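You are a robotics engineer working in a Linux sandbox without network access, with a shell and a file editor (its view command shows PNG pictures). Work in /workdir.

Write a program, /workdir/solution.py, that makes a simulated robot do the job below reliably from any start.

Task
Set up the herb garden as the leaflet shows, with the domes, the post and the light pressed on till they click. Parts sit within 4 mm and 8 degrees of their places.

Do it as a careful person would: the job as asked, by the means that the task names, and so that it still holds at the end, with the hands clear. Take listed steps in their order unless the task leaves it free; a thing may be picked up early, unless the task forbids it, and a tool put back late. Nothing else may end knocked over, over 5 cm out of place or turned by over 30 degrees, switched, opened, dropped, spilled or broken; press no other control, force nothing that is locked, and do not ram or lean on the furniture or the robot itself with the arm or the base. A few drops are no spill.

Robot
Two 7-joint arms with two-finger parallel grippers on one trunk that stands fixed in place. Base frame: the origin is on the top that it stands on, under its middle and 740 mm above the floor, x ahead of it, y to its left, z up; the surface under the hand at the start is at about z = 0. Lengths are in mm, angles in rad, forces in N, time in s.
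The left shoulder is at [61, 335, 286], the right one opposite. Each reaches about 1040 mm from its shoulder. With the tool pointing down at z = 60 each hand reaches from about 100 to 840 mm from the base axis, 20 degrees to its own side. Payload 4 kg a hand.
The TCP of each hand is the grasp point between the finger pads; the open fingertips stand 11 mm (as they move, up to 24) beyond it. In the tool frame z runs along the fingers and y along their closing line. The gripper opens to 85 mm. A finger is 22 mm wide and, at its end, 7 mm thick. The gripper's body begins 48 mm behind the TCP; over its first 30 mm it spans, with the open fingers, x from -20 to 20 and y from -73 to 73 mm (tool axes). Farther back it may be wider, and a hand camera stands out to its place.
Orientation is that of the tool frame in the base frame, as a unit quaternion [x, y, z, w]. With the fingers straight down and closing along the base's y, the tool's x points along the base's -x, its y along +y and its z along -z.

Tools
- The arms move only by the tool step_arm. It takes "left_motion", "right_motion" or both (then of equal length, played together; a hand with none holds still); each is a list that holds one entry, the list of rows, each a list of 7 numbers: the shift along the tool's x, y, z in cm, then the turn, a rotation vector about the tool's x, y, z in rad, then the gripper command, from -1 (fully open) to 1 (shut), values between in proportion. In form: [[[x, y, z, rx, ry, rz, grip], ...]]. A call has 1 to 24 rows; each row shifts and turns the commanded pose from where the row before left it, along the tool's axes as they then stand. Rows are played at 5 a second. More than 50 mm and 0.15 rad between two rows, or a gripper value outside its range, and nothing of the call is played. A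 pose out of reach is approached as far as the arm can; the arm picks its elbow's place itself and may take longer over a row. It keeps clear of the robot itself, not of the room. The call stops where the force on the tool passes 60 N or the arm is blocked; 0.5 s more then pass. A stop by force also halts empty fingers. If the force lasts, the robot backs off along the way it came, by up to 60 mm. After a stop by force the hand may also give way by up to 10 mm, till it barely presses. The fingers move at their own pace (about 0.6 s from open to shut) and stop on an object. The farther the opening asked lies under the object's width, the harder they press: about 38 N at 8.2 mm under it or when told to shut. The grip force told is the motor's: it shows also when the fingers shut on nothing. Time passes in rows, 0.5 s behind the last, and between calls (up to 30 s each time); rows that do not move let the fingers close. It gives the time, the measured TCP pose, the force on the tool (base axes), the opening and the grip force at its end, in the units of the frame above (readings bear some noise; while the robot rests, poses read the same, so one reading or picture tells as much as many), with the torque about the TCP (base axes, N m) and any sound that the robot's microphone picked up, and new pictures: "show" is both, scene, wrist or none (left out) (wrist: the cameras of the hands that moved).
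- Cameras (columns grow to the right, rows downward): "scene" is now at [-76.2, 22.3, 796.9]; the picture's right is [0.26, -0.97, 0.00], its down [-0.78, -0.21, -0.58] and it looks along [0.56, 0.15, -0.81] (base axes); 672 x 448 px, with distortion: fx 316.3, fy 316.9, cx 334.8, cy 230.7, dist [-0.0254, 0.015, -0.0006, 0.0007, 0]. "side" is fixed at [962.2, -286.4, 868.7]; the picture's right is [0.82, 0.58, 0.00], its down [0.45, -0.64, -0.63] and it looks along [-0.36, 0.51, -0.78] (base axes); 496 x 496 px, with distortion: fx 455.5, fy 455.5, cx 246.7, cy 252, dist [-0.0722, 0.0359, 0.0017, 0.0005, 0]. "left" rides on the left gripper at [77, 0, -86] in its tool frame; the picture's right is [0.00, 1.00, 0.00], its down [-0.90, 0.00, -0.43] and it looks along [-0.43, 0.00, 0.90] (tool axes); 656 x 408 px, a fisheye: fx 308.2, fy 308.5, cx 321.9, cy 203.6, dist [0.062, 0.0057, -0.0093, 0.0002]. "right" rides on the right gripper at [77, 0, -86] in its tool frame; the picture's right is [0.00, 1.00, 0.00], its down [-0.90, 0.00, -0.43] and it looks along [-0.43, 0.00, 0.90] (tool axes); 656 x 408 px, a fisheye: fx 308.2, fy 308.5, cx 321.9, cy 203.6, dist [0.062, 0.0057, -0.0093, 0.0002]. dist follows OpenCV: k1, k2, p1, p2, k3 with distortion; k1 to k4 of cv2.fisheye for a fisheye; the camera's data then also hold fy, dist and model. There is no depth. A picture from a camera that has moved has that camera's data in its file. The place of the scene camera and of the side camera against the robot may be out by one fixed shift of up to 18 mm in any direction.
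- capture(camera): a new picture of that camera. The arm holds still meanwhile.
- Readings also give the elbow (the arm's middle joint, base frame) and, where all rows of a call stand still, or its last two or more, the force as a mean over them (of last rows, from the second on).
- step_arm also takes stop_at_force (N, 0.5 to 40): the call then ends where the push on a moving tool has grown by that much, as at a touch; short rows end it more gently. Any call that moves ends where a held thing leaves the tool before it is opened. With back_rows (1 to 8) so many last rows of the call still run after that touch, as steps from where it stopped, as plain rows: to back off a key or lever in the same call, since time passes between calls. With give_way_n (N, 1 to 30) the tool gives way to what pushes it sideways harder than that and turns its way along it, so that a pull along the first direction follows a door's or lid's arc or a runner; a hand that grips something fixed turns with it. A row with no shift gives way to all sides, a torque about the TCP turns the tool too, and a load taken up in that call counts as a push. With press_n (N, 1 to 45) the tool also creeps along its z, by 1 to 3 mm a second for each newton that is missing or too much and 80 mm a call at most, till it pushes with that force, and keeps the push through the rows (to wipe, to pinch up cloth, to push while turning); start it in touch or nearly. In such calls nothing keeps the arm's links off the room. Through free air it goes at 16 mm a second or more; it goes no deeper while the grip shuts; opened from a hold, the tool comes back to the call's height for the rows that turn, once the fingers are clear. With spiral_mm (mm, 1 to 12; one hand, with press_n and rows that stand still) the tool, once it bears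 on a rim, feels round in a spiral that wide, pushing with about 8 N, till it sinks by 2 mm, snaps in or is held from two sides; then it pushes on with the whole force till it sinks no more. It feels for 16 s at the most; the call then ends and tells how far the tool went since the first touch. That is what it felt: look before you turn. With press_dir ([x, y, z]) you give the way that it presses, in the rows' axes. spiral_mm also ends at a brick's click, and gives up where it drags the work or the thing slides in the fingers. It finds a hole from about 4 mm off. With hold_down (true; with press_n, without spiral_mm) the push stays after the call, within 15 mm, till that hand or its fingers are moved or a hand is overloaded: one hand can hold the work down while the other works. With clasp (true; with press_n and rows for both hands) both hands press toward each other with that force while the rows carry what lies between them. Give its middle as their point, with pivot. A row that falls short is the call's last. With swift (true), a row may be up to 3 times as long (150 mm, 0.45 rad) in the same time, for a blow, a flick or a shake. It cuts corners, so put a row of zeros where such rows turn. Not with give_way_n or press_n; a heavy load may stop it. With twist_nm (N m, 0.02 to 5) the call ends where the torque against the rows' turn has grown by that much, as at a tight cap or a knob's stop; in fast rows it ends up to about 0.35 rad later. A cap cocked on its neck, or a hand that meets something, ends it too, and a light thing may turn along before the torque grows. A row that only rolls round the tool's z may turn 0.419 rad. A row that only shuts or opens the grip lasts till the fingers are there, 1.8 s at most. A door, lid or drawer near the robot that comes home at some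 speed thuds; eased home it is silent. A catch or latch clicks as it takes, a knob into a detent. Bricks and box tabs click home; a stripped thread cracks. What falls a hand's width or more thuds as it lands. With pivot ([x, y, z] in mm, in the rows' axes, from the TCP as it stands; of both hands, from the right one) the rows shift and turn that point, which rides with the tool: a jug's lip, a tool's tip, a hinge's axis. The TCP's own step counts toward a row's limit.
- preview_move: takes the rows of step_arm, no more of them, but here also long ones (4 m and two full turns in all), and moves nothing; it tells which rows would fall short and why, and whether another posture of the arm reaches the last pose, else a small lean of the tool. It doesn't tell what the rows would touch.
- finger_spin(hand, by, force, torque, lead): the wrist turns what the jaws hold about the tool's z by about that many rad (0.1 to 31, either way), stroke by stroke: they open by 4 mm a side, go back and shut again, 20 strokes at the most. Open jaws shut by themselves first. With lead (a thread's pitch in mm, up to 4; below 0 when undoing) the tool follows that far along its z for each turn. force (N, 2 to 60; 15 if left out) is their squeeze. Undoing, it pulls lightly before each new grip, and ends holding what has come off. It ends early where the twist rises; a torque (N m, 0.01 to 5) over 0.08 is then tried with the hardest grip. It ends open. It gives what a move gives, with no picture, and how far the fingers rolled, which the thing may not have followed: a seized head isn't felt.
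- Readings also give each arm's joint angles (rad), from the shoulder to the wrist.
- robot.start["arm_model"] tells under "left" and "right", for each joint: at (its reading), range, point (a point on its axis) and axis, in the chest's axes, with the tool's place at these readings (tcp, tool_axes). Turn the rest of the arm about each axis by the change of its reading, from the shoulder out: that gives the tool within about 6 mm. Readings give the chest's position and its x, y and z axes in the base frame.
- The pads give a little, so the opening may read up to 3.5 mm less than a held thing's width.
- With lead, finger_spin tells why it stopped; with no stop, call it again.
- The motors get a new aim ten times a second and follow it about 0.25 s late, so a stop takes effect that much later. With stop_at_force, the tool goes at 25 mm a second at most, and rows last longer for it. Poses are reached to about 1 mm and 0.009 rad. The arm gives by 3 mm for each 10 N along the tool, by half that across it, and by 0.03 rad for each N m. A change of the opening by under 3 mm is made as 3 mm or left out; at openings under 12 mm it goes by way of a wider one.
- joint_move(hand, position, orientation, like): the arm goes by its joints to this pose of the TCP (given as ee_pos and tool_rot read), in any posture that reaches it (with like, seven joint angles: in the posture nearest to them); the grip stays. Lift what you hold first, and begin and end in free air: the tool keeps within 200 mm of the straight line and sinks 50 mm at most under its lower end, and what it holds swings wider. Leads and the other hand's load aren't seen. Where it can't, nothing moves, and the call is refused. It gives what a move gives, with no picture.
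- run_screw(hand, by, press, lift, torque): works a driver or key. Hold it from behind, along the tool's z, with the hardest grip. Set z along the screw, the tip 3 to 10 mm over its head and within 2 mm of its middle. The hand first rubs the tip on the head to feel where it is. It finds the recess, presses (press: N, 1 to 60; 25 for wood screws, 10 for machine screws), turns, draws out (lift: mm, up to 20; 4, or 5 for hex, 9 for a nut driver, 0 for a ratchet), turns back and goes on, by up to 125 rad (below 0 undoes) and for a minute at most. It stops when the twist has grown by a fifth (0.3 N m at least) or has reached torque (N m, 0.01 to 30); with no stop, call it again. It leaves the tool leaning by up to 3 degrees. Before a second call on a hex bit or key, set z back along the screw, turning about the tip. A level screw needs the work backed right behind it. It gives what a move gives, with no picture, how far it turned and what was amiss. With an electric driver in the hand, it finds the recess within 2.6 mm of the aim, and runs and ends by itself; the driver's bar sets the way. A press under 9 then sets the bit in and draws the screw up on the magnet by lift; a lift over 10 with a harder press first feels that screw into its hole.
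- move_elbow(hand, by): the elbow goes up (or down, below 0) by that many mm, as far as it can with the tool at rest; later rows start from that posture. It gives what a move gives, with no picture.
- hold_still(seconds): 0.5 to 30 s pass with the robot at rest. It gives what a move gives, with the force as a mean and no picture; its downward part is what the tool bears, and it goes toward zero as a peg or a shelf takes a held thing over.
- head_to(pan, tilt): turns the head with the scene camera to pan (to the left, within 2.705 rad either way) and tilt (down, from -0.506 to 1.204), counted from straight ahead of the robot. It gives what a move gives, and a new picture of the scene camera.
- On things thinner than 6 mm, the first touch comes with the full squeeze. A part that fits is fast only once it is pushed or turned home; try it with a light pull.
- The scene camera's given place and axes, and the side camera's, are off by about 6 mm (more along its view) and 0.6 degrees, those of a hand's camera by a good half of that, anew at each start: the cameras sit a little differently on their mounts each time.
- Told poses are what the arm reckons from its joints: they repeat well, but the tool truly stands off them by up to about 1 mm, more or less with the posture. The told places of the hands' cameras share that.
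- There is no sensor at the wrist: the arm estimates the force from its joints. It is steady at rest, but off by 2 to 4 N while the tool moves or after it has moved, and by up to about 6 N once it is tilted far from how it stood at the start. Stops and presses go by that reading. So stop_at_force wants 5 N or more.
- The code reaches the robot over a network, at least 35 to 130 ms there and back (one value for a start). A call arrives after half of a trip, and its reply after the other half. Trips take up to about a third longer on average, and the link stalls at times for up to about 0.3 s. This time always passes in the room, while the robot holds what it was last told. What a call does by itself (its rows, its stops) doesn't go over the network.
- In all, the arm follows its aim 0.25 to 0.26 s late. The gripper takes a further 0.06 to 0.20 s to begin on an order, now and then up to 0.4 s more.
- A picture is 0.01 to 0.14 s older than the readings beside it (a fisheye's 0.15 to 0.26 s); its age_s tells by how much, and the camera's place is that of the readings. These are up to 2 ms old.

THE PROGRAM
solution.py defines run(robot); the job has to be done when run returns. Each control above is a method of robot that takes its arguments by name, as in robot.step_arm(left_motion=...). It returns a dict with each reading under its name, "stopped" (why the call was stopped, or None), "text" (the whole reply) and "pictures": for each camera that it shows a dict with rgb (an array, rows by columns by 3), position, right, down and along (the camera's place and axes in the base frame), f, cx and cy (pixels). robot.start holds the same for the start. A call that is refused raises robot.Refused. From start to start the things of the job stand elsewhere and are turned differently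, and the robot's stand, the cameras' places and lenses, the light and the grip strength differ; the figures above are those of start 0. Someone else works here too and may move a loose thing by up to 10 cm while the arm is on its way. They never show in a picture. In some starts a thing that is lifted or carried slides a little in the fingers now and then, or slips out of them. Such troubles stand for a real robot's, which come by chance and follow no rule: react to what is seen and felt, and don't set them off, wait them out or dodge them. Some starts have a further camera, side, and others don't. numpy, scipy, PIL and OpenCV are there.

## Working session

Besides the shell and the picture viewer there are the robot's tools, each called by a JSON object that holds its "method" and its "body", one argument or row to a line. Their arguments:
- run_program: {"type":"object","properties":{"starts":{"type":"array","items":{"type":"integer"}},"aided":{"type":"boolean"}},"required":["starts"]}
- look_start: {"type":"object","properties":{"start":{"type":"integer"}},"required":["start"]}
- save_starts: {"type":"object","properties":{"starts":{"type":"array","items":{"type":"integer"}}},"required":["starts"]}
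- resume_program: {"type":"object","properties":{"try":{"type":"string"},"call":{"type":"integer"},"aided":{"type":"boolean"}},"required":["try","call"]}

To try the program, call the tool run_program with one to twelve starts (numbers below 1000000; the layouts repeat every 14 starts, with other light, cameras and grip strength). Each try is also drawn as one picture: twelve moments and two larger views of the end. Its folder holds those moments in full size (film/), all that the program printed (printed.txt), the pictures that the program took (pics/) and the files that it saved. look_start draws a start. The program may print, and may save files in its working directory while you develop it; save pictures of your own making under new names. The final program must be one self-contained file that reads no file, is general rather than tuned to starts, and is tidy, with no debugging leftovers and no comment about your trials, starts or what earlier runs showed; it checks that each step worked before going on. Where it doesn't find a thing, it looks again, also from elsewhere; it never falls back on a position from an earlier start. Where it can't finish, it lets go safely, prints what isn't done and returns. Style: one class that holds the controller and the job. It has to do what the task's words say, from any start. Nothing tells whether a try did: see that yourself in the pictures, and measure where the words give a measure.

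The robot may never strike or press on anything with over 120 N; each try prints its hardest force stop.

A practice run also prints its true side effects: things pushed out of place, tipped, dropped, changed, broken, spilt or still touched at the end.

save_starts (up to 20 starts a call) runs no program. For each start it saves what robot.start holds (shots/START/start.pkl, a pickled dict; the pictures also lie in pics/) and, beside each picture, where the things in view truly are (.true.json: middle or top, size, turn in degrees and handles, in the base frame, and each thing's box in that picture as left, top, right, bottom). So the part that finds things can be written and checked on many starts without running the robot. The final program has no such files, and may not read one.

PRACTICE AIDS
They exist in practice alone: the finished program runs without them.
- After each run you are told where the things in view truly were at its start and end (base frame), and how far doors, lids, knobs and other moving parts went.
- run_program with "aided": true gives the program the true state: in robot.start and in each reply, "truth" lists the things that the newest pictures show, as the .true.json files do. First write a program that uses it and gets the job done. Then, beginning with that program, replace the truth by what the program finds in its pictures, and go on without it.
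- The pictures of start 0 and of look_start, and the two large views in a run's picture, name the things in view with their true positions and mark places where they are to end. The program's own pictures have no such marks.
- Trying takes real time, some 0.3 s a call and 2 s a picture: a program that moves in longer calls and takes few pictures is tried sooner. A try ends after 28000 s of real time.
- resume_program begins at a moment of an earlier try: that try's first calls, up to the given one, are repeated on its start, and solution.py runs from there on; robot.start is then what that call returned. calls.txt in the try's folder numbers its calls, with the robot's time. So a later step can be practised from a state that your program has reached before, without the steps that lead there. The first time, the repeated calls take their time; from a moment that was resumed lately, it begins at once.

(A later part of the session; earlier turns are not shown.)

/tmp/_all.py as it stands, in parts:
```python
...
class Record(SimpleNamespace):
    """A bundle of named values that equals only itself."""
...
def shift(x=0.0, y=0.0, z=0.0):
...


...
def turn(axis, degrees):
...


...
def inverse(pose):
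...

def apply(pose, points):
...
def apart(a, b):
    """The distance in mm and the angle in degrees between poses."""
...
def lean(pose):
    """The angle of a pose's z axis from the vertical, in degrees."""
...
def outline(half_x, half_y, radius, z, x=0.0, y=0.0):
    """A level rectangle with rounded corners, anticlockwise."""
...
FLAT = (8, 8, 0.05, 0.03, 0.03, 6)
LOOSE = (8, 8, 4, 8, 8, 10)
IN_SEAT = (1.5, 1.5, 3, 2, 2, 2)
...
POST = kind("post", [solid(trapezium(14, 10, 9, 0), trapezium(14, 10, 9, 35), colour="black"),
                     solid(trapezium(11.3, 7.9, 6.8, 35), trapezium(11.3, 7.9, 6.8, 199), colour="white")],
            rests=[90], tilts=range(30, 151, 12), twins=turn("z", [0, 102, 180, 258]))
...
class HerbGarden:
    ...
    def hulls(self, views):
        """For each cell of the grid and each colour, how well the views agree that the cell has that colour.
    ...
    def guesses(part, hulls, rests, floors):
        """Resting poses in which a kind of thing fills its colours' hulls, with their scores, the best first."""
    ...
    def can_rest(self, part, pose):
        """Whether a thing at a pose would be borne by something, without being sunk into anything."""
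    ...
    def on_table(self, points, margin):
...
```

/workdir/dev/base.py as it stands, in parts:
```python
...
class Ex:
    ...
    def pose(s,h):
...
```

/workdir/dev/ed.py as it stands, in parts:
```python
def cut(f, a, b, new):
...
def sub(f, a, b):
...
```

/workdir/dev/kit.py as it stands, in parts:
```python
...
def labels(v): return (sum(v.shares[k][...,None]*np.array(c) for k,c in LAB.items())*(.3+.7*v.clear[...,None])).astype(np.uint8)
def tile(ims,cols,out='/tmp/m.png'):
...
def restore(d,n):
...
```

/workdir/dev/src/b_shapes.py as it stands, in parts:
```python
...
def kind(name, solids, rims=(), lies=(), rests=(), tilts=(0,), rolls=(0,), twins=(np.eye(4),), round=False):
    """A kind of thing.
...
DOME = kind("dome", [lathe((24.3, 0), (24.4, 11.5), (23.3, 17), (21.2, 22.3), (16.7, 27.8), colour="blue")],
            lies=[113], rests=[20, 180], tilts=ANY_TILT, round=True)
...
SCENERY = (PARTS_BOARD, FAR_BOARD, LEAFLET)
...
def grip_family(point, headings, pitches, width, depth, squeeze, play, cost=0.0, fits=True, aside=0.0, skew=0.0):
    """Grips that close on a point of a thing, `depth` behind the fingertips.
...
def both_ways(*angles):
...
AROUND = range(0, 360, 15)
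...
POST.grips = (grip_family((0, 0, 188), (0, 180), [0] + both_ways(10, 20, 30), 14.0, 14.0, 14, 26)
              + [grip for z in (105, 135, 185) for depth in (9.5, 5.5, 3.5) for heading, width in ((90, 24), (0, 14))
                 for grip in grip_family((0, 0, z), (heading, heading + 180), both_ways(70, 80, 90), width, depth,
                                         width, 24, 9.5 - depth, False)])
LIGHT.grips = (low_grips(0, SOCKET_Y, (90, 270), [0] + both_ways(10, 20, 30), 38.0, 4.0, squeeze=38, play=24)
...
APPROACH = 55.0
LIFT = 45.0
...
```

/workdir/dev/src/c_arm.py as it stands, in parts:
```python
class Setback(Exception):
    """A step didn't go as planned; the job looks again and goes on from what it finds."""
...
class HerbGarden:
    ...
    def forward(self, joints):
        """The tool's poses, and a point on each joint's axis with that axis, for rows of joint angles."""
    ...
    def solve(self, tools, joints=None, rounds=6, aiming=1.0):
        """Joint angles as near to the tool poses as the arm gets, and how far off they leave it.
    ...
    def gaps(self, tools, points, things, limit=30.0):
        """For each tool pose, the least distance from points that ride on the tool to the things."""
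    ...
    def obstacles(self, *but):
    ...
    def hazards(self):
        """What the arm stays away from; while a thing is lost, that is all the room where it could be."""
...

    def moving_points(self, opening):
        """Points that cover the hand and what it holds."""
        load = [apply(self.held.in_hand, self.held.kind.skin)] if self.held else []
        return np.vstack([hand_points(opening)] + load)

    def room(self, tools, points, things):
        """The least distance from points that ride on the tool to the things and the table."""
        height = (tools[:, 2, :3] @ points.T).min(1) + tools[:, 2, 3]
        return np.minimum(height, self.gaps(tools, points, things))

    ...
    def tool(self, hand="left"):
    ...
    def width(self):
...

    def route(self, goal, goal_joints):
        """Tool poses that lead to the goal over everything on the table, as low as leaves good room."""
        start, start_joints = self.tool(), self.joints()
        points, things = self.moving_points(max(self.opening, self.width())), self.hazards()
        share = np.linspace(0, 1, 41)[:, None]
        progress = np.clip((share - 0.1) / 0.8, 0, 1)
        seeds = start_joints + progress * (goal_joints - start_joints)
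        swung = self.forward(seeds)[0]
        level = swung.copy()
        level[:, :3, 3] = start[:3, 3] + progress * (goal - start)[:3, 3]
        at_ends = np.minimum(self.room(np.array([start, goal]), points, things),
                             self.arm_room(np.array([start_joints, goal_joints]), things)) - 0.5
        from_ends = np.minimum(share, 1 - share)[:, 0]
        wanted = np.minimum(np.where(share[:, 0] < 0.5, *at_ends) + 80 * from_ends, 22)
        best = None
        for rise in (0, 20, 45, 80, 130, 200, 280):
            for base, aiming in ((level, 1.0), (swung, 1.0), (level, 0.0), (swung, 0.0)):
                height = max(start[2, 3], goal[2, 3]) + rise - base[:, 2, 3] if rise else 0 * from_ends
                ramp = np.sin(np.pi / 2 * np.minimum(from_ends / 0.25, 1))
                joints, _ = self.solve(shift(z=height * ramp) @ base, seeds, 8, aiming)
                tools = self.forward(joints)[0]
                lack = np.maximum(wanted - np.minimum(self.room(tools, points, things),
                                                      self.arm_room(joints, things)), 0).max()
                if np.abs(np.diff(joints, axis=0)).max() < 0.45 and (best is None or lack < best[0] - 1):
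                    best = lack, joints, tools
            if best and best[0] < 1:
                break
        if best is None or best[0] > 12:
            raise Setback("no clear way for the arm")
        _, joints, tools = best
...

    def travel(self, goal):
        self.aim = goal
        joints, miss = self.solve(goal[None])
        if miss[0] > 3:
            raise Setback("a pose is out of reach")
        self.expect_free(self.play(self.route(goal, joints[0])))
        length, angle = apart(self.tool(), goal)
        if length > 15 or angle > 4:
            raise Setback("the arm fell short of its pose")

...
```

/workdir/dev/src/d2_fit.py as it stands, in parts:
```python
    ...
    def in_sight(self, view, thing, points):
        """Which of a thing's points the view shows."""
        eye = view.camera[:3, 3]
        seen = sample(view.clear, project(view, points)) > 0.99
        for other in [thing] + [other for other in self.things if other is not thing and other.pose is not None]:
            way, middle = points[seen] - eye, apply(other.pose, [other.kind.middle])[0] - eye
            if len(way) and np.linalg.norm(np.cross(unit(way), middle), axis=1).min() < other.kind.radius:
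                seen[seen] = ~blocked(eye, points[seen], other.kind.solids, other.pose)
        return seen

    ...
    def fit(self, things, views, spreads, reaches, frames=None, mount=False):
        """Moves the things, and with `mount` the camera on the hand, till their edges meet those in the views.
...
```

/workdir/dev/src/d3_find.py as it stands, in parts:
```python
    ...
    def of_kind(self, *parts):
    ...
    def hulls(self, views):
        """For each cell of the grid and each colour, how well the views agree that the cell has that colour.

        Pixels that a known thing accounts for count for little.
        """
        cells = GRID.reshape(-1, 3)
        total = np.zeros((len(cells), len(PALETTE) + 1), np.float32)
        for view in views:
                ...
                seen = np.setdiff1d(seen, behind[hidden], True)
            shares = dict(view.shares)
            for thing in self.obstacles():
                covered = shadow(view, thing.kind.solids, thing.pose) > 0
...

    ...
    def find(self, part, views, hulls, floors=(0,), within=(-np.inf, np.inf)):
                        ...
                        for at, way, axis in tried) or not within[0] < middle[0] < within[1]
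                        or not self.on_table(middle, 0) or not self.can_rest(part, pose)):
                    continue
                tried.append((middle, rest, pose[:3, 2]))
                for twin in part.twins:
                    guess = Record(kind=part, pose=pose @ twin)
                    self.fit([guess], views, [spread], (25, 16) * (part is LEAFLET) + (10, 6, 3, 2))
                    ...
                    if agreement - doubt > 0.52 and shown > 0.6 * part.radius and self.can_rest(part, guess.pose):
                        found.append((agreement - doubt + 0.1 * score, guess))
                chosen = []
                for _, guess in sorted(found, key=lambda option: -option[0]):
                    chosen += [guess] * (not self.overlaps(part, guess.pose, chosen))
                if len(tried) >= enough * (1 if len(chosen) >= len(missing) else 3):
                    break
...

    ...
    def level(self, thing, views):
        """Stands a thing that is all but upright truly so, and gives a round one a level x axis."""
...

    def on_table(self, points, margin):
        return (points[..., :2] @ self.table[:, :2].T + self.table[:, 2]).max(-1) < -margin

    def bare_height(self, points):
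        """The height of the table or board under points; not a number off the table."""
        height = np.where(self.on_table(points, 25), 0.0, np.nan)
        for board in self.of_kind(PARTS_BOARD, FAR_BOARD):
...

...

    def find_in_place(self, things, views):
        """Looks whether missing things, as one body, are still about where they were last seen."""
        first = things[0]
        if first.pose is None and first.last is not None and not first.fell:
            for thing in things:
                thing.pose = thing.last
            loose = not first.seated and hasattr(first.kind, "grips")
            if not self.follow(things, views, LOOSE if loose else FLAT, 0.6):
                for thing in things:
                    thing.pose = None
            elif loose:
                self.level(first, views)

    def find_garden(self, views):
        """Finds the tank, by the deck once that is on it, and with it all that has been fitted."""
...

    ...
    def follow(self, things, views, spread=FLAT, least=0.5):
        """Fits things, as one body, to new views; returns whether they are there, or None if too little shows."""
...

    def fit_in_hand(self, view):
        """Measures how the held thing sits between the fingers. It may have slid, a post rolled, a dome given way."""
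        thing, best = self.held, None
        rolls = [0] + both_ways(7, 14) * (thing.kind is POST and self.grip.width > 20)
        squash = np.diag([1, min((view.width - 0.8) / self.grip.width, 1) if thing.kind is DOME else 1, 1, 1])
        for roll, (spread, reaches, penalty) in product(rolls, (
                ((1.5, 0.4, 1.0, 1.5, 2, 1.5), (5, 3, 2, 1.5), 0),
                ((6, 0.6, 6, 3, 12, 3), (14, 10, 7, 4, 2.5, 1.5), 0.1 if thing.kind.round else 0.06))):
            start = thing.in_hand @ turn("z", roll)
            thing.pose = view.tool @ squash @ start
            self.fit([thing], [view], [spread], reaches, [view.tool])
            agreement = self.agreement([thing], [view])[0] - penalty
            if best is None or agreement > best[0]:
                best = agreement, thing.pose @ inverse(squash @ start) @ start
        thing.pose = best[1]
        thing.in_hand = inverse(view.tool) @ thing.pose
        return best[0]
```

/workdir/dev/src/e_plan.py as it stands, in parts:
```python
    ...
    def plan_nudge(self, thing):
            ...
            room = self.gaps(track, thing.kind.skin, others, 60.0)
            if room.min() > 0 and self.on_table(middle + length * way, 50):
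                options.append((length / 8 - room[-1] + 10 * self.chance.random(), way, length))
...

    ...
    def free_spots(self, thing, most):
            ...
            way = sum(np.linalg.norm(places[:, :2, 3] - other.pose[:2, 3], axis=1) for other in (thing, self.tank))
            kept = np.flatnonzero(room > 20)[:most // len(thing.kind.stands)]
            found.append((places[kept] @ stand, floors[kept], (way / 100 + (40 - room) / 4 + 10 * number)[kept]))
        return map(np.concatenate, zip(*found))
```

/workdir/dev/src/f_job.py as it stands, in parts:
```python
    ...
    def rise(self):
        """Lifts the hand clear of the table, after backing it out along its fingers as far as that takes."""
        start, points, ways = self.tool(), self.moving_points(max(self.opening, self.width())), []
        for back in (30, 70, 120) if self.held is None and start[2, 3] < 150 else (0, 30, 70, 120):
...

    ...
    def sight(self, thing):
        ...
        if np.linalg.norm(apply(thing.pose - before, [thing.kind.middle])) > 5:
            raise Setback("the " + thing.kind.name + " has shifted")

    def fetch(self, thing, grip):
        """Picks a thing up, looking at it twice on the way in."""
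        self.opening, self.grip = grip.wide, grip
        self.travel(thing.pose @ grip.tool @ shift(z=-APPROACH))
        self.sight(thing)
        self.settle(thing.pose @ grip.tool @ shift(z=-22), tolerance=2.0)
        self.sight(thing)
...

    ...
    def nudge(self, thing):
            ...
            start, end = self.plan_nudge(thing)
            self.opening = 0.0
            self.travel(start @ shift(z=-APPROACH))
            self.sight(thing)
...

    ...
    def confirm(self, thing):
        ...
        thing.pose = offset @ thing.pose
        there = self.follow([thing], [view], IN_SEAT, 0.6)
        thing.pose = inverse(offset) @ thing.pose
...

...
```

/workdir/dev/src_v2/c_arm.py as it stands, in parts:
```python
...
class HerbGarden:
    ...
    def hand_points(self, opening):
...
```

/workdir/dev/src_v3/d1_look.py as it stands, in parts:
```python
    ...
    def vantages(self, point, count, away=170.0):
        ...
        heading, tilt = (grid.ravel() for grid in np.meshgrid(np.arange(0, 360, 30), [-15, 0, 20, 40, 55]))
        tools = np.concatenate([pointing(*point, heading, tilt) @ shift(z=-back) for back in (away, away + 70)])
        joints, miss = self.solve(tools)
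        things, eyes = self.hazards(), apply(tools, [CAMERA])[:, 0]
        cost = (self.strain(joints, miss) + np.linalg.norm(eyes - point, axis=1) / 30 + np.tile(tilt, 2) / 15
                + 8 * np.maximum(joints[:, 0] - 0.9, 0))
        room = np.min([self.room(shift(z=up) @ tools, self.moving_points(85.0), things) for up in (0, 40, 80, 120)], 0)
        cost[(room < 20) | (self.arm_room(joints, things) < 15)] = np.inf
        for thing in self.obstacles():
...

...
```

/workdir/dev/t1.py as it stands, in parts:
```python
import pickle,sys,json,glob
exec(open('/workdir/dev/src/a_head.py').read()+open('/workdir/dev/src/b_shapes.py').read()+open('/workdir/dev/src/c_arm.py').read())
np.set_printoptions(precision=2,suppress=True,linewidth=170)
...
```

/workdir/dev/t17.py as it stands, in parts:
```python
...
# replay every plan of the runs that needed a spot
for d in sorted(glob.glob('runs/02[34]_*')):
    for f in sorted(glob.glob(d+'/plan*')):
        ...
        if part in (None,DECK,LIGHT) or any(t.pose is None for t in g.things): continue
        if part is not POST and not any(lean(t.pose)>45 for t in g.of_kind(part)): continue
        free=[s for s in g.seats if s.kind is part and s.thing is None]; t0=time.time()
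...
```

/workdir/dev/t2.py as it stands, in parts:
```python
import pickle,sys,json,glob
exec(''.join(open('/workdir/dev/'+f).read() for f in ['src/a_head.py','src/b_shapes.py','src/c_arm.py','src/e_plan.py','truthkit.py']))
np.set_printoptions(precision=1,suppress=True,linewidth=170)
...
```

```bash
cd /workdir; cat > /tmp/b8.py <<'E'
exec(open('/workdir/dev/kit.py').read())
ims=[]
for d,n0,c in (('026_start46',94,(483,305)),('026_start50',83,(654,263)),('026_start4',118,(456,107))):
    d='runs/'+d; g,_,r=restore(d,n0+3); V=[restore(d,n)[1] for n in range(n0,n0+4)]
    H=g.hulls(V); G=g.guesses(POST,H,POST.rests,(0,10,82))
    print(len(G),[(round(s,2),p[:3,3].round(),round(lean(p))) for s,p,r in G if g.can_rest(POST,p) and g.on_table(apply(p,[POST.middle])[0],0)][:5])
    print([(i,round(s,2),p[:3,3].round(),round(lean(p))) for i,(s,p,r) in enumerate(G) if np.linalg.norm(p[:2,3]-c)<15 and lean(p)<5][:5])
    i,j=int((c[0]-70)/5),int((c[1]+140)/5)
    print(H[i-3:i+5,j-3:j+5,:7,5].mean(2))
    ims+=[labels(v)[::2,::2] for v in V]
tile(ims,4)
E
python /tmp/b8.py
```

```text
416 [(np.float32(0.21), array([306., 289.,  19.]), 90), (np.float32(0.19), array([305., 290.,  19.]), 90), (np.float32(0.19), array([309., 289.,  19.]), 90), (np.float32(0.19), array([307., 291.,  19.]), 90), (np.float32(0.19), array([308., 289.,  19.]), 90)]
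[]
[[0.   0.   0.   0.01 0.02 0.02 0.   0.  ]
 [0.07 0.11 0.16 0.2  0.2  0.12 0.05 0.02]
 [0.11 0.21 0.4  0.37 0.43 0.25 0.15 0.08]
 [0.16 0.36 0.43 0.4  0.39 0.22 0.15 0.1 ]
 [0.18 0.32 0.42 0.43 0.4  0.22 0.14 0.09]
 [0.09 0.16 0.27 0.32 0.3  0.21 0.13 0.07]
 [0.08 0.1  0.16 0.16 0.15 0.07 0.03 0.01]
 [0.   0.   0.01 0.04 0.02 0.   0.   0.  ]]
3370 [(np.float32(0.33), array([149.,  72.,  91.]), 90), (np.float32(0.33), array([134.,  66.,  91.]), 90), (np.float32(0.32), array([144.,  67.,  91.]), 90), (np.float32(0.31), array([149.,  67.,  91.]), 90), (np.float32(0.3), array([144.,  72.,  91.]), 90)]
[]
[[0.   0.   0.02 0.02 0.01 0.   0.   0.  ]
 [0.   0.01 0.06 0.05 0.04 0.   0.   0.  ]
 [0.02 0.07 0.19 0.35 0.33 0.23 0.12 0.04]
 [0.04 0.11 0.27 0.43 0.37 0.39 0.18 0.1 ]
 [0.02 0.1  0.23 0.37 0.38 0.37 0.22 0.11]
 [0.01 0.08 0.19 0.34 0.36 0.35 0.25 0.11]
 [0.01 0.04 0.14 0.24 0.26 0.15 0.05 0.01]
 [0.01 0.01 0.01 0.02 0.01 0.01 0.01 0.  ]]
1693 [(np.float32(0.24), array([295., 105.,   0.]), 0), (np.float32(0.24), array([295., 105.,   0.]), 0), (np.float32(0.24), array([315., 280.,  10.]), 0), (np.float32(0.23), array([295., 105.,   0.]), 0), (np.float32(0.23), array([290., 105.,   0.]), 0)]
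[]
[[0.   0.   0.03 0.09 0.06 0.   0.   0.  ]
 [0.   0.01 0.05 0.23 0.22 0.05 0.   0.  ]
 [0.02 0.08 0.19 0.4  0.43 0.22 0.02 0.  ]
 [0.03 0.11 0.23 0.37 0.42 0.27 0.07 0.  ]
 [0.03 0.08 0.16 0.26 0.36 0.25 0.08 0.01]
 [0.05 0.11 0.16 0.24 0.16 0.12 0.06 0.01]
 [0.   0.01 0.06 0.08 0.04 0.03 0.   0.  ]
 [0.   0.   0.02 0.02 0.02 0.01 0.   0.  ]]
```

View /tmp/m.png

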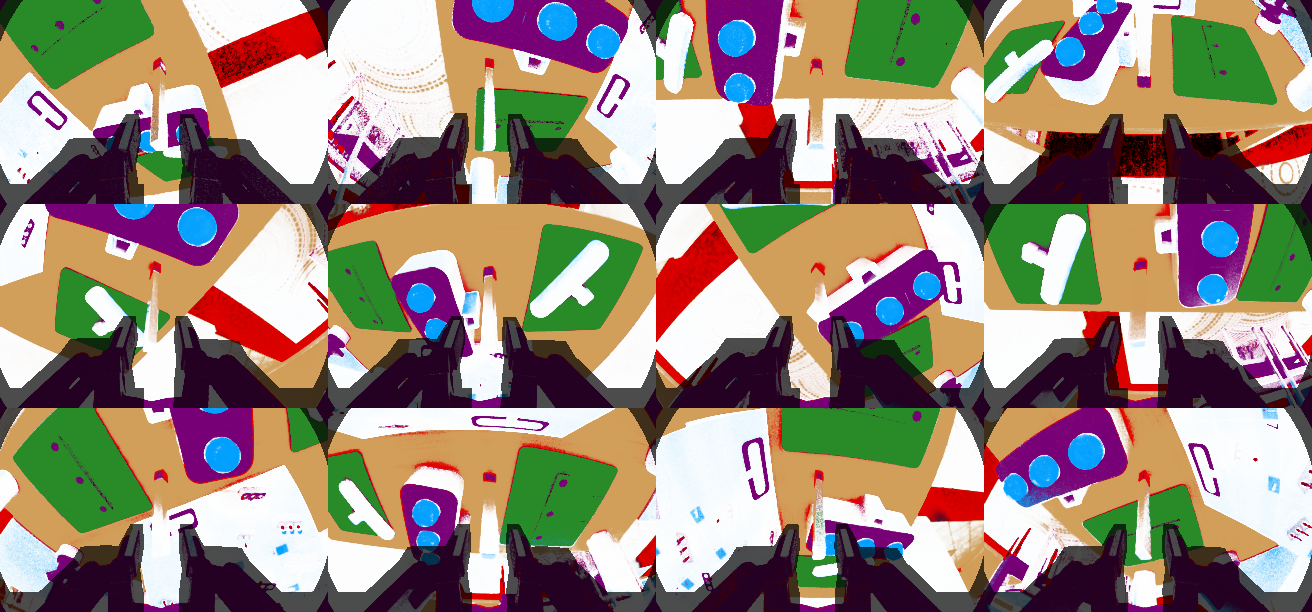

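```bash
cd /workdir; cat > /tmp/e1.py <<'E'
exec(open('/workdir/dev/ed.py').read())
sub('d3_find.py','''            shares = dict(view.shares)
''','''            shares = {**view.shares, "black": view.shares["black"] + view.shares["brown"]}
''')
sub('d3_find.py','''                for twin in part.twins:
''','''                for twin in turn("z", AROUND[::2]) if part is POST and lean(pose) < 30 else part.twins:
''')
sub('d3_find.py','''                        found.append((agreement - doubt + 0.1 * score, guess))
''','''                        found.append((agreement - doubt + 0.1 * score, guess))
                    if part is POST and agreement < 0.35:
                        break
''')
cut('d3_find.py','    def find_in_place(','    def find_garden','''    def find_in_place(self, things, views):
        """Looks whether missing things, as one body, are still about where they were last seen."""
        first = things[0]
        if first.pose is None and first.last is not None and not (first.fell and first.kind.round):
            for thing in things:
                thing.pose = thing.last
            loose = not first.seated and first.kind not in SCENERY
            if not self.follow(things, views, LOOSE if loose else FLAT, 0.6):
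                for thing in things:
                    thing.pose = None
            elif loose:
                self.level(first, views)

''')
cut('d3_find.py','    def fit_in_hand',None,'''    def fit_in_hand(self, view):
        """Measures how the held thing sits between the fingers: it may have slid, swung, rolled or given way."""
        thing, best = self.held, None
        rolls = [0] + both_ways(7, 14) * (thing.kind is POST and self.grip.width > 20)
        swings = both_ways(7, 15, 25) * (not thing.kind.round)
        squash = np.diag([1, min((view.width - 0.8) / self.grip.width, 1) if thing.kind is DOME else 1, 1, 1])
        near, far = ((1.5, 0.4, 1.0, 1.5, 2, 1.5), (5, 3, 2, 1.5)), ((6, 0.6, 6, 3, 12, 3), (14, 10, 7, 4, 2.5, 1.5))
        tries = [(0, near, 0.0), (0, far, 0.1 if thing.kind.round else 0.06)] + [(swing, near, 0.06) for swing in swings]
        for roll, (swing, (spread, reaches), penalty) in product(rolls, tries):
            start = turn("y", swing) @ thing.in_hand @ turn("z", roll)
            thing.pose = view.tool @ squash @ start
            self.fit([thing], [view], [spread], reaches, [view.tool])
            agreement = self.agreement([thing], [view])[0] - penalty - abs(roll) / 400
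            if best is None or agreement > best[0]:
                best = agreement, thing.pose @ inverse(squash @ start) @ start
        thing.pose = best[1]
        thing.in_hand = inverse(view.tool) @ thing.pose
        return best[0]
''')
sub('b_shapes.py','''              + [grip for z in (105, 135, 185) for depth in (9.5, 5.5, 3.5) for heading, width in ((90, 24), (0, 14))
                 for grip in grip_family((0, 0, z), (heading, heading + 180), both_ways(70, 80, 90), width, depth,
                                         width, 24, 9.5 - depth, False)])''','''              + [grip for z, depth, (heading, width) in product((95, 115, 140, 185), (9.5, 5.5, 3.5), ((90, 24), (0, 14)))
                 for grip in grip_family((0, 0, z), (heading, heading + 180), both_ways(70, 80, 90), width, depth,
                                         width, 24, 9.5 - depth + (z - 95) / 5, False)])''')
sub('d1_look.py','''        room = np.min([self.room(shift(z=up) @ tools, self.moving_points(85.0), things) for up in (0, 40, 80, 120)], 0)
''','''        points = self.moving_points(0.0, 40.0, 85.0)
        room = np.min([self.room(shift(z=up) @ tools, points, things) for up in (0, 40, 80, 120)], 0)
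''')
sub('d1_look.py','''for back in (away, away + 70)])''','''for back in (0, 70, 140) + np.array(away)])''')
sub('d1_look.py','''np.tile(tilt, 2)''','''np.tile(tilt, 3)''')
cut('c_arm.py','    def moving_points','    def room(','''    def moving_points(self, *openings):
        """Points that cover the hand, as it is and at the openings, and what it holds."""
        load = [apply(self.held.in_hand, self.held.kind.skin)] if self.held else []
        return np.vstack([hand_points(opening) for opening in {round(self.width()), *openings}] + load)

''')
sub('c_arm.py','''self.moving_points(max(self.opening, self.width())), self.hazards()''','''self.moving_points(max(self.opening, round(self.width()))), self.hazards()''')
sub('f_job.py','''self.moving_points(max(self.opening, self.width())), []''','''self.moving_points(), []''')
cut('c_arm.py','    def travel(self','        joints, miss = self.solve(goal[None])','''    def travel(self, goal, opening=None):
        """Goes to a pose; with an opening, the empty fingers take that on the way."""
        self.aim = goal
        if opening is not None:
            if self.gaps(self.tool()[None], self.moving_points(0.0, 40.0, opening), self.obstacles())[0] < 3:
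                self.rise()
            self.opening = opening
''')
sub('f_job.py','''        self.opening, self.grip = grip.wide, grip
        self.travel(thing.pose @ grip.tool @ shift(z=-APPROACH))''','''        self.grip = grip
        self.travel(thing.pose @ grip.tool @ shift(z=-APPROACH), grip.wide)''')
sub('f_job.py','''            self.opening = 0.0
            self.travel(start @ shift(z=-APPROACH))''','''            self.travel(start @ shift(z=-APPROACH), 0.0)''')
sub('f_job.py','''        self.opening = 0.0
        self.travel(shift(z=LIFT) @ tools[cost.argmin()])''','''        self.travel(shift(z=LIFT) @ tools[cost.argmin()], 0.0)''')
sub('f_job.py','''there = self.follow([thing], [view], IN_SEAT, 0.6)''','''there = self.follow([thing], [view], IN_SEAT, 0.45 if thing.clicked else 0.6)''')
sub('f_job.py','''            raise Setback("the " + thing.kind.name + " has shifted")
''','''            raise Setback("the " + thing.kind.name + " has shifted")
        if thing.kind is POST and lean(thing.pose) < 5:
            twin, agreement = Record(kind=POST, pose=thing.pose @ turn("z", 180)), self.agreement([thing], [view])[0]
            self.fit([twin], [view], [FLAT], (4, 2.5, 2))
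            if self.agreement([twin], [view])[0] > agreement + 0.05:
                thing.pose = twin.pose
                raise Setback("the post is the other way round")
''')
sub('d2_fit.py','''        for other in [thing] + [other for other in self.things if other is not thing and other.pose is not None]:
''','''        known = [other for other in self.things if other.pose is not None and not other.kind is thing.kind is POST]
        for other in [thing] + [other for other in known if other is not thing]:
''')
E
python /tmp/e1.py; (python dev/t20.py 026_start42 85 88 post .56 calm far; python dev/t20.py 026_start4 118 121 post .56 calm far) > /tmp/o1.txt & python dev/t20.py 026_start46 94 97 post .56 calm far; python dev/t20.py 026_start50 83 86 post .56 calm far; wait; cat /tmp/o1.txt
```

```text
{('lamp post', (483.0, 305.0, 100.0), 0, 177.0)}
[480. 305. 100.] 0 40 -> [481. 310. 100.] 0 38 0.60/264
[480. 305. 100.] 0 70 -> [483. 303. 101.] 0 71 0.60/263
[480. 305. 100.] 0 100 -> [480. 307. 100.] 0 106 0.58/252
[480. 305. 100.] 0 130 -> [480. 307. 100.] 0 108 0.60/262
[480. 305. 100.] 0 160 -> [482. 305. 100.] 0 176 0.81/261
[480. 305. 100.] 0 -170 -> [482. 305. 100.] 0 177 0.80/261
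[480. 305. 100.] 0 -140 -> [484. 302.  99.] 0 -161 0.62/261
[480. 305. 100.] 0 -110 -> [481. 308. 101.] 1 -116 0.57/253
[480. 305. 100.] 0 -50 -> [483. 305. 101.] 1 -59 0.57/262
[480. 305. 100.] 0 -20 -> [484. 305. 101.] 0 -6 0.69/262
[480. 305. 100.] 0 10 -> [481. 304. 100.] 0 3 0.67/261
[482. 305. 100.] 0 176 -> [482. 305. 100.] 0 177 0.80/261
[482. 305.  99.] 0 177 -> [481. 305. 100.] 0 177 0.80/261
True [(array([481., 305., 100.]), 0)] 5s
{('lamp post', (654.0, 263.0, 100.0), 0, 12.0)}
[655. 260. 100.] 0 32 -> [654. 265. 100.] 0 13 0.79/235
[655. 260. 100.] 0 92 -> [652. 262. 101.] 0 88 0.61/223
[655. 260. 100.] 0 152 -> [654. 260. 100.] 0 162 0.65/239
[655. 260. 100.] 0 -178 -> [654. 261. 100.] 0 167 0.63/239
[655. 260. 100.] 0 -148 -> [656. 266. 100.] 0 -164 0.64/232
[655. 260. 100.] 0 -118 -> [656. 262. 101.] 0 -122 0.59/247
[655. 260. 100.] 0 -58 -> [657. 263.  99.] 0 -61 0.64/229
[655. 260. 100.] 0 2 -> [654. 265. 100.] 0 12 0.79/234
[654. 265. 100.] 0 13 -> [654. 265. 100.] 0 13 0.79/234
[655. 265. 100.] 0 13 -> [654. 265. 100.] 0 12 0.78/233
True [(array([654., 265., 100.]), 0)] 5s
{('lamp post', (601.0, 29.0, 100.0), 0, 7.0)}
[600.  30. 100.] 0 -24 -> [600.  29. 101.] 1 -6 0.61/210
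[600.  30. 100.] 0 6 -> [600.  30. 101.] 0 6 0.69/215
[600.  30. 100.] 0 36 -> [601.  30. 100.] 0 11 0.68/211
[600.  30. 100.] 0 96 -> [599.  28. 101.] 0 79 0.58/217
[600.  30. 100.] 0 156 -> [600.  26. 100.] 1 155 0.61/199
[600.  30. 100.] 0 -144 -> [600.  26. 101.] 0 -153 0.60/204
[600.  30. 100.] 0 -84 -> [602.  28. 100.] 0 -80 0.61/200
[600.  30. 100.] 0 -54 -> [603.  28. 100.] 0 -77 0.61/209
[600.  30. 101.] 0 6 -> [600.  30. 101.] 0 7 0.69/215
[601.  29. 100.] 0 7 -> [600.  30. 100.] 0 7 0.68/213
True [(array([600.,  30., 100.]), 0)] 6s
{('lamp post', (456.0, 107.0, 100.0), 0, -7.0)}
[455. 105.  99.] 0 -8 -> [457. 108. 101.] 0 -7 0.75/252
[455. 105.  99.] 0 22 -> [456. 108. 101.] 1 1 0.71/243
[455. 105.  99.] 0 112 -> [455. 107. 101.] 0 125 0.59/260
[455. 105.  99.] 0 142 -> [456. 104. 101.] 0 151 0.58/242
[455. 105.  99.] 0 172 -> [455. 107. 101.] 0 173 0.60/270
[455. 105. 100.] 0 -158 -> [458. 107. 100.] 0 -164 0.58/262
[455. 105.  99.] 0 -68 -> [458. 106. 101.] 0 -74 0.57/251
[455. 105.  99.] 0 -38 -> [458. 106. 101.] 0 -14 0.64/254
[457. 108. 101.] 0 -7 -> [457. 108. 101.] 0 -7 0.75/252
[457. 108.  99.] 0 -7 -> [457. 108. 100.] 0 -7 0.75/251
True [(array([457., 108., 100.]), 0)] 6s
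```

```bash
cd /workdir; cat > /tmp/e1.py <<'E'
exec(open('/workdir/dev/ed.py').read())
sub('d2_fit.py','''        known = [other for other in self.things if other.pose is not None and not other.kind is thing.kind is POST]
        for other in [thing] + [other for other in known if other is not thing]:
''','''        for other in [thing] + [other for other in self.things if other is not thing and other.pose is not None]:
''')
cut('f_job.py','''            twin, agreement = Record''','''    def fetch(''','''            pose, agreement = thing.pose, self.agreement([thing], [view])[0]
            thing.pose = pose @ turn("z", 180)
            if self.follow([thing], [view], FLAT, agreement + 0.05):
                raise Setback("the post is the other way round")
            thing.pose = pose

''')
sub('d3_find.py','LOOSE if loose else FLAT, 0.6):','LOOSE if loose else FLAT, 0.68 if first.kind is POST else 0.6):')
E
python /tmp/e1.py; cat > /tmp/b9.py <<'E'
exec(open('/workdir/dev/kit.py').read())
import re
np.set_printoptions(precision=1)
for f in sorted(glob.glob('runs/02[3-6]_*/log.txt')):
    d=os.path.dirname(f); L=open(f).read(); out=[]
    for m in re.finditer(r'follow v(\d+) True.*post at.*tilt 0\.\d yaw',L):
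        g,v,r=restore(d,int(m.group(1))); t=g.of_kind(POST)[0]
        if t.pose is None or t.seated or v.tool[2,2]>-.8: continue
        g.follow([t],[v],(4,4,.3,.3,.3,4)); a=g.agreement([t],[v])[0]; t.pose=t.pose@turn('z',180); g.follow([t],[v],FLAT,0); out.append('%.2f/%.2f'%(a,g.agreement([t],[v])[0]))
    for m in re.finditer(r'in hand v(\d+) .*post at.*tilt (\S+) yaw',L):
        g,v,r=restore(d,int(m.group(1))); t=g.held
        if g.grip.fits: continue
        a=g.fit_in_hand(v); u=[u for u in r['truth'] if 'post' in u['name']]
        if u: out.append('| %.2f %.0f/%d'%(a,lean(t.pose),u[0]['tilt']))
    print(d[5:],' '.join(out))
E
python /tmp/b9.py
```

```text
023_start0 | 0.69 88/88 | 0.84 1/1 | 0.85 1/1
023_start2 0.79/0.73 0.80/0.77 0.78/0.72 | 0.74 89/89 | 0.88 0/0 | 0.83 0/0
023_start3 
023_start8 0.81/0.73 0.81/0.76 | 0.63 90/90 | 0.86 1/1 | 0.83 0/1
024_start4 
024_start5 0.86/0.79 0.87/0.82 0.86/0.78 | 0.68 90/90 | 0.88 0/1 | 0.79 0/0
024_start6 0.84/0.78 0.83/0.85 0.87/0.82 | 0.69 90/90 | 0.82 1/1 | 0.81 0/0
024_start7 0.85/0.77 0.86/0.79 0.72/0.65 | 0.67 90/90 | 0.76 0/0 | 0.74 0/0
025_start10 0.83/0.75 0.86/0.80 0.81/0.79 | 0.76 89/89 | 0.87 1/1 | 0.85 0/0
025_start11 0.78/0.70 0.81/0.75 0.76/0.69 | 0.69 90/90 | 0.65 2/2 | 0.72 0/0
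025_start12 0.76/0.68 0.78/0.71 0.76/0.70 | 0.65 90/90 | 0.77 0/0 | 0.73 1/0
025_start13 0.87/0.81 0.88/0.82 0.76/0.75 | 0.72 89/89 | 0.74 1/1 | 0.74 0/0
025_start4 
025_start9 0.84/0.74 0.84/0.77 | 0.66 89/89 | 0.77 0/0 | 0.73 0/0
026_start4 | 0.65 90/90 | 0.62 15/15 | 0.55 0/13 | 0.80 53/54 | 0.68 16/0 | 0.58 15/16 | 0.66 90/91 | 0.55 1/1 | 0.65 0/1
026_start42 | 0.65 88/88 | 0.61 6/5 | 0.58 7/5
026_start43 0.93/0.84 0.93/0.86 | 0.70 89/89 | 0.53 7/10 | 0.62 8/9 | 0.87 91/92 | 0.74 0/0 | 0.74 0/0
026_start45 
026_start46 | 0.67 90/90 | 0.73 2/2 | 0.69 0/0
026_start50 | 0.67 88/88 | 0.62 2/4 | 0.66 2/2
```

```bash
cd /workdir; sed -i 's/agreement + 0.05):/agreement + 0.03):/' dev/src/f_job.py; sed -i "s/runs\/02\[34\]_\*/runs\/02[3-6]_*/; s/if part is not POST and not any(lean(t.pose)>45 for t in g.of_kind(part)): continue/if not any(lean(t.pose)>45 for t in g.of_kind(part)) or len(sys.argv)>1 and part.name not in sys.argv: continue/" dev/t17.py; python dev/t17.py post
```

```text
023_start0/plan084.pkl post 3s cost 30 tilt 90 [  0.  14. 120.] lean 20 [615.  44.   0.  93.]
023_start2/plan095.pkl post 3s cost 30 tilt 90 [  0.  14. 120.] lean 20 [668.  64.   0.  -1.]
023_start8/plan101.pkl post 2s cost 25 tilt 90 [  0.  14. 100.] lean 20 [638. 328.   0.  16.]
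024_start5/plan072.pkl post 2s cost 27 tilt 90 [  0.  14. 100.] lean 20 [710. 140.  10.  -3.]
024_start6/plan091.pkl post 2s cost 29 tilt 90 [  0.  14. 120.] lean 20 [669. 298.   0.  19.]
024_start6/plan097.pkl post 2s cost 29 tilt 90 [  0.  14. 120.] lean 20 [669. 298.   0.  19.]
024_start7/plan077.pkl post 2s cost 30 tilt 90 [  0.  14. 145.] lean 20 [526.  56.   0. -23.]
025_start10/plan079.pkl post 2s cost 29 tilt 90 [  0.  14. 120.] lean 20 [650.  94.   0.  -1.]
025_start11/plan081.pkl post 3s cost 26 tilt 90 [  0.  14. 120.] lean 20 [503. 114.   0. -25.]
025_start12/plan077.pkl post 2s cost 29 tilt 89 [  0.  14. 145.] lean 20 [535. 338.   0. 180.]
025_start13/plan096.pkl post 3s cost 29 tilt 90 [  0.  14. 145.] lean 20 [535. 338.   0. 180.]
025_start9/plan076.pkl post 2s cost 25 tilt 90 [  0.  14. 100.] lean 20 [669. 329.   0.  22.]
026_start4/plan092.pkl post 2s cost 28 tilt 90 [  0.  14. 100.] lean 20 [710. 140.   0.  -3.]
026_start4/plan102.pkl post 2s cost 39 tilt 54 [ -0. -18. 192.] lean 16 [ 707.  155.    0. -171.]
026_start4/plan112.pkl post 2s cost 20 tilt 90 [ 0. 21. 99.] lean 11 [502. 334.   0.  19.]
runs/026_start4/plan122.pkl NONE
026_start42/plan079.pkl post 2s cost 32 tilt 90 [  0.  14. 145.] lean 20 [497.  51.   0. -21.]
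runs/026_start42/plan089.pkl NONE
runs/026_start42/plan093.pkl NONE
runs/026_start42/plan097.pkl NONE
runs/026_start42/plan101.pkl NONE
runs/026_start42/plan105.pkl NONE
runs/026_start42/plan109.pkl NONE
runs/026_start42/plan113.pkl NONE
runs/026_start42/plan117.pkl NONE
runs/026_start42/plan121.pkl NONE
026_start43/plan072.pkl post 2s cost 29 tilt 90 [  0.  18. 102.] lean 20 [669. 329.   0.  22.]
026_start43/plan082.pkl post 3s cost 36 tilt 91 [ -0. -21. 185.] lean 2 [ 673.  335.    0. -136.]
026_start46/plan088.pkl post 3s cost 29 tilt 90 [  0.  14. 145.] lean 20 [497.  51.   0. -21.]
026_start50/plan077.pkl post 2s cost 29 tilt 90 [  0.  18. 102.] lean 20 [638. 328.   0.  16.]
```

```bash
cd /workdir; for f in runs/02[2-6]_*/log.txt; do grep -E "FETCH|in hand|Setback.*(left the tool|slipped)|left the tool" $f | grep -B3 -E "Setback" | grep -v "^Setback" | sed 's/| err.*grip at/ grip/; s/in hand.*/inhand/; s/F \[.*w / w /; s/(left hand).*//' | cut -c1-140 | sed "s|^|${f:5:11} |"; done | grep -v "^.* --" | head -60
```

```text
023_start8/  159.7   inhand
023_start8/  167.5 FETCH basket at [366.6 202.4  36. ] tilt 0.0 yaw 84.0  grip [ 0.  -0.  67.1] lean 0 head -21 w 43.5
023_start8/  183.9      {} [365.7 202.3 122.6]  w the  
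023_start8/  312.3 FETCH plug at [184.9 364.1  28. ] tilt 0.0 yaw 115.4  grip [ -3.5 -13.2  60.4] lean 50 head 10 w 29.0
023_start8/  328.3   inhand
023_start8/  332.5      {} off [-110.5   38.8   90.1]  w the 
024_start6/   63.4 FETCH deck at [791.9 202.5  21.5] tilt 0.0 yaw -104.0  grip [-43.   -3.5  38.3] lean 8 head -14 w 5.0
024_start6/  109.2      {} [799.3 244.3  93.5]  w the  
024_start6/  546.9   inhand
024_start6/  565.5 FETCH post at [166.7 215.4  23.6] tilt 90.1 yaw -1.6  grip [  0.   14.2 190.2] lean 20 head -92 w 24
024_start6/  580.0      {} [163.1 127.3  83.2]  w the  
024_start6/  671.0   inhand
024_start6/  702.1 FETCH light at [877.8 159.7  20.9] tilt 0.0 yaw -80.3  grip [-0.  61.8 29.7] lean 30 head 10 w 38.0
024_start6/  717.0      {} [909.  164.5  85.4]  w the  
025_start13   63.4 FETCH deck at [857.7 198.1  21.5] tilt 0.0 yaw -89.1  grip [-43.   -6.9  39.1] lean 16 head 1 w 5.0
025_start13  108.8   inhand
025_start13  110.3      {} off [233.7  29.4  48.9]  w the  
025_start13  159.3   inhand
025_start13  184.5 FETCH light at [1009.7  200.7   21. ] tilt 0.0 yaw -89.1  grip [-0.  54.1 24.7] lean 56 head 1 w 38.0
025_start13  217.1      {} [930.8 198.2  91.8]  w the 
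025_start4/  180.5 FETCH basket at [459.2 189.9  21.3] tilt 75.3 yaw 106.5  grip [ 5.9 10.3 52.8] lean 29 head -173 w 49.0
025_start4/  200.4   inhand
025_start4/  202.2      {} off [-163.2 -108.7  120.3]  w the  
025_start4/  464.3 FETCH dome at [189.1  46.4  22.4] tilt 21.0 yaw -10.0  grip [ 0.  -0.  24.3] lean 21 head -132 w 48.0
025_start4/  482.3   inhand
025_start4/  487.1      {} off [-183.5  -74.    60.4]  w the 
026_start4/   65.3 FETCH deck at [829.3 183.1  21.5] tilt 0.0 yaw -93.2  grip [-43.   -6.9  39.1] lean 16 head -3 w 5.0
026_start4/  109.1      {} [825.9 226.7  93.5]  w the  
026_start45  325.8 FETCH plug at [320.  333.6  38. ] tilt 0.0 yaw 22.0  grip [ 5.9 -1.6 65.7] lean 20 head 7 w 29.0
026_start45  343.1   inhand
026_start45  344.9      {} off [-225.5  104.4   83. ]  w the  
```

```bash
cd /workdir; cat > /tmp/e1.py <<'E'
exec(open('/workdir/dev/ed.py').read())
cut('c_arm.py','''        best = None
        for rise in''','''                tools = self.forward(joints)[0]
''','''        best = None
        for height in self.heights(start[2, 3], goal[2, 3], share[:, 0]):
            for base, aiming in ((level, 1.0), (swung, 1.0), (level, 0.0), (swung, 0.0)):
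                joints, _ = self.solve(shift(z=height - base[:, 2, 3]) @ base, seeds, 8, aiming)
''')
sub('c_arm.py','''    def route(self, goal''','''    def heights(self, first, last, share):
        """Heights along a way, from the lowest choice to the highest; a load stays low for as long as it can."""
        def ramp(along):
            return np.sin(np.pi / 2 * np.clip(4 * along, 0, 1))

        choices = [first + (top - first) * ramp(share - delay) - (top - last) * (1 - ramp(1 - share))
                   for top in max(first, last) + np.array([0, 20, 45, 80, 130, 200, 280])
                   for delay in ((0.0, 0.2, 0.4) if self.held and top > first else (0.0,))]
        return sorted(choices + [np.interp(share, [0.1, 0.9], [first, last])], key=np.mean)

    def route(self, goal''')
sub('e_plan.py','''            kept = np.flatnonzero(room > 20)[:most // len(thing.kind.stands)]
            found.append((places[kept] @ stand, floors[kept], (way / 100 + (40 - room) / 4 + 10 * number)[kept]))
''','''            cost = way / 100 + (40 - room) / 4 + 10 * number + np.maximum(130 - self.inland(places[:, :3, 3]), 0) / 10
            kept = np.flatnonzero(room > 20)[:most // len(thing.kind.stands)]
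            found.append((places[kept] @ stand, floors[kept], cost[kept]))
''')
cut('d3_find.py','    def on_table(self','    def bare_height','''    def inland(self, points):
        """How far points lie within the table's outline."""
        return -(points[..., :2] @ self.table[:, :2].T + self.table[:, 2]).max(-1)

''')
sub('d3_find.py','not self.on_table(middle, 0)','self.inland(middle) < 0')
sub('d3_find.py','self.on_table(points, 25)','self.inland(points) > 25')
sub('e_plan.py','self.on_table(middle + length * way, 50)','self.inland(middle + length * way) > 50')
E
python /tmp/e1.py; cat > dev/t21.py <<'E'
exec(open('/workdir/dev/kit.py').read())
import re
np.set_printoptions(precision=0)
# replay the routes between consecutive views of a run
for a in sys.argv[1:]:
  d=glob.glob('runs/'+a)[0]; N=len(glob.glob(d+'/v*.pkl')); prev=None
  for n in range(11,N):
    g,v,r=restore(d,n)
    if prev is not None and apart(prev.tool(),g.tool())[0]>100 and (prev.held is None)==(g.held is None) and g.held:
        t0=time.time(); j,m=prev.solve(g.tool()[None])
        try:
            P=prev.route(g.tool(),j[0]); low=apply(P@prev.held.in_hand,prev.held.kind.skin)[...,2].min(1)
            print(n,g.held.kind.name,'%.1fs'%(time.time()-t0),len(P),low[::2])
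        except Setback as e: print(n,e)
    prev=g
E
python dev/t21.py 026_start42 025_start13
```

```text
15 deck 0.2s 10 [ 54.  97. 106. 106. 106.]
24 light 0.3s 24 [39. 26. 31. 35. 35. 34. 40. 51. 64. 78. 84. 75.]
29 basket 0.3s 8 [ 55.  75. 121. 120.]
35 basket 0.5s 10 [ 55.  55. 113. 148. 124.]
41 basket 0.2s 12 [ 54.  54.  56.  92. 104. 104.]
47 plug 0.9s 23 [ 66. 122. 154. 153. 149. 144. 140. 136. 134. 132. 130. 116.]
53 plug 0.3s 9 [ 55.  62. 119. 136. 116.]
59 plug 0.4s 8 [ 49. 103. 117. 117.]
65 dome 0.2s 11 [ 54.  53.  93. 124. 125. 125.]
70 dome 0.2s 9 [ 54.  60. 115. 126. 126.]
75 dome 0.2s 10 [ 54.  53. 105. 125. 125.]
82 post 0.4s 22 [ 59.  65. 115. 158. 159. 129. 101.  77.  59.  47.  44.]
22 deck 0.2s 11 [ 55.  55.  85. 124. 124. 105.]
42 basket 0.3s 11 [ 54.  55. 104. 124. 123. 104.]
54 basket 0.5s 20 [ 56.  56.  55.  55.  95. 131. 147. 147. 143. 124.]
60 basket 0.3s 10 [ 55.  55. 102. 122. 117.]
66 plug 0.2s 12 [ 53.  53.  69. 109. 117. 117.]
72 plug 0.2s 11 [ 54.  53.  80. 115. 117. 118.]
78 plug 0.2s 11 [ 55.  55.  98. 117. 117. 117.]
84 dome 0.2s 20 [ 46.  46.  47.  47.  71. 102. 120. 123. 124. 125.]
89 dome 1.3s 37 [ 62.  94. 130. 169. 210. 261. 332. 392. 396. 396. 396. 397. 397. 378. 314. 257. 208. 165. 127.]
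94 dome 0.2s 14 [ 55.  55.  55.  91. 121. 124. 125.]
99 post 0.2s 26 [60. 58. 58. 58. 48. 64. 81. 90. 89. 75. 59. 48. 44.]
105 post 0.3s 17 [ 46.  45.  45.  59.  89. 104. 105. 105. 105.]
113 light 0.2s 17 [ 56.  52.  50.  90. 164. 235. 267. 270. 271.]
```

```bash
cd /workdir; cat > /tmp/b10.py <<'E'
exec(open('/workdir/dev/kit.py').read())
np.set_printoptions(precision=1)
g,_,_=restore('runs/025_start13',88); h,_,_=restore('runs/025_start13',89)
goal=h.tool(); j,_=g.solve(goal[None]); print(g.tool()[:3,3],180-lean(g.tool()),g.joints(),goal[:3,3],180-lean(goal),j[0],h.joints())
r0,a0=g.room,g.arm_room
def room(t,p,th):
    r=r0(t,p,th)
    if len(t)>2: print('z %.0f room %.0f@%d'%(t[:,2,3].max(),r[2:-2].min(),r[2:-2].argmin()+2),end=' ')
    return r
def arm(j,th):
    r=a0(j,th)
    if len(j)>2: print('arm %.0f@%d dj %.2f'%(r.min(),r.argmin(),np.abs(np.diff(j,axis=0)).max()),end=' | ')
    else: print(r)
    return r
g.room,g.arm_room=room,arm
import io,contextlib
s=io.StringIO()
with contextlib.redirect_stdout(s): g.route(goal,j[0])
print(s.getvalue()[:1500]); print(g.things[-1].pose[:3,3])
E
python /tmp/b10.py
```

```text
[156.7 360.   76.2] 42.462481381517534 [-0.6  0.7  0.2  2.4 -0.3  0.9  0.4] [580.1  87.4 152.9] 30.177804275811923 [ 0.2  0.7 -0.   1.5 -0.7  0.9 -1.3] [-0.   0.7 -0.3  1.5 -0.4  0.9 -1.5]
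[30. 30.]
z 153 room 17@33 arm 30@0 dj 0.08 | z 153 room 17@2 arm 30@0 dj 0.07 | z 153 room 18@2 arm 30@0 dj 0.06 | z 153 room 17@2 arm 30@0 dj 0.06 | z 153 room 18@2 arm 30@0 dj 0.08 | z 153 room 17@2 arm 30@0 dj 0.07 | z 153 room 18@2 arm 30@0 dj 0.06 | z 153 room 17@2 arm 30@0 dj 0.06 | z 173 room 18@2 arm 30@0 dj 0.09 | z 173 room 17@2 arm 30@0 dj 0.07 | z 173 room 18@2 arm 30@0 dj 0.06 | z 173 room 17@2 arm 30@0 dj 0.06 | z 153 room 18@2 arm 30@0 dj 0.09 | z 153 room 17@2 arm 30@0 dj 0.08 | z 153 room 18@2 arm 30@0 dj 0.06 | z 153 room 17@2 arm 30@0 dj 0.06 | z 198 room 18@2 arm 30@0 dj 0.10 | z 198 room 17@2 arm 30@0 dj 0.08 | z 198 room 18@2 arm 30@0 dj 0.06 | z 198 room 17@2 arm 30@0 dj 0.06 | z 173 room 18@2 arm 30@0 dj 0.10 | z 173 room 17@2 arm 30@0 dj 0.08 | z 173 room 18@2 arm 30@0 dj 0.06 | z 173 room 17@2 arm 30@0 dj 0.06 | z 153 room 18@2 arm 30@0 dj 0.09 | z 153 room 17@2 arm 30@0 dj 0.07 | z 153 room 18@2 arm 30@0 dj 0.06 | z 153 room 17@2 arm 30@0 dj 0.06 | z 233 room 18@2 arm 30@0 dj 0.11 | z 233 room 17@2 arm 30@0 dj 0.09 | z 233 room 18@2 arm 30@0 dj 0.07 | z 233 room 17@2 arm 30@0 dj 0.06 | z 198 room 18@2 arm 30@0 dj 0.11 | z 198 room 17@2 arm 30@0 dj 0.08 | z 198 room 18@2 arm 30@0 dj 0.06 | z 198 room 17@2 arm 30@0 dj 0.07 | z 173 room 18@2 arm 30@0 dj 0.10 | z 173 room 17@2 arm 30@0 dj 0.08 | z 173 room 18@2 arm 30@0 dj 0.06 | z 173 room 17@2 arm 30@0 dj 0.06 | z 283 room 18@2 arm 30@0 dj 0.13 | z 283 room 17@2 arm 30@0 dj 0.10 | z 283 room 18@2 arm
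[570.  -2.   0.]
```

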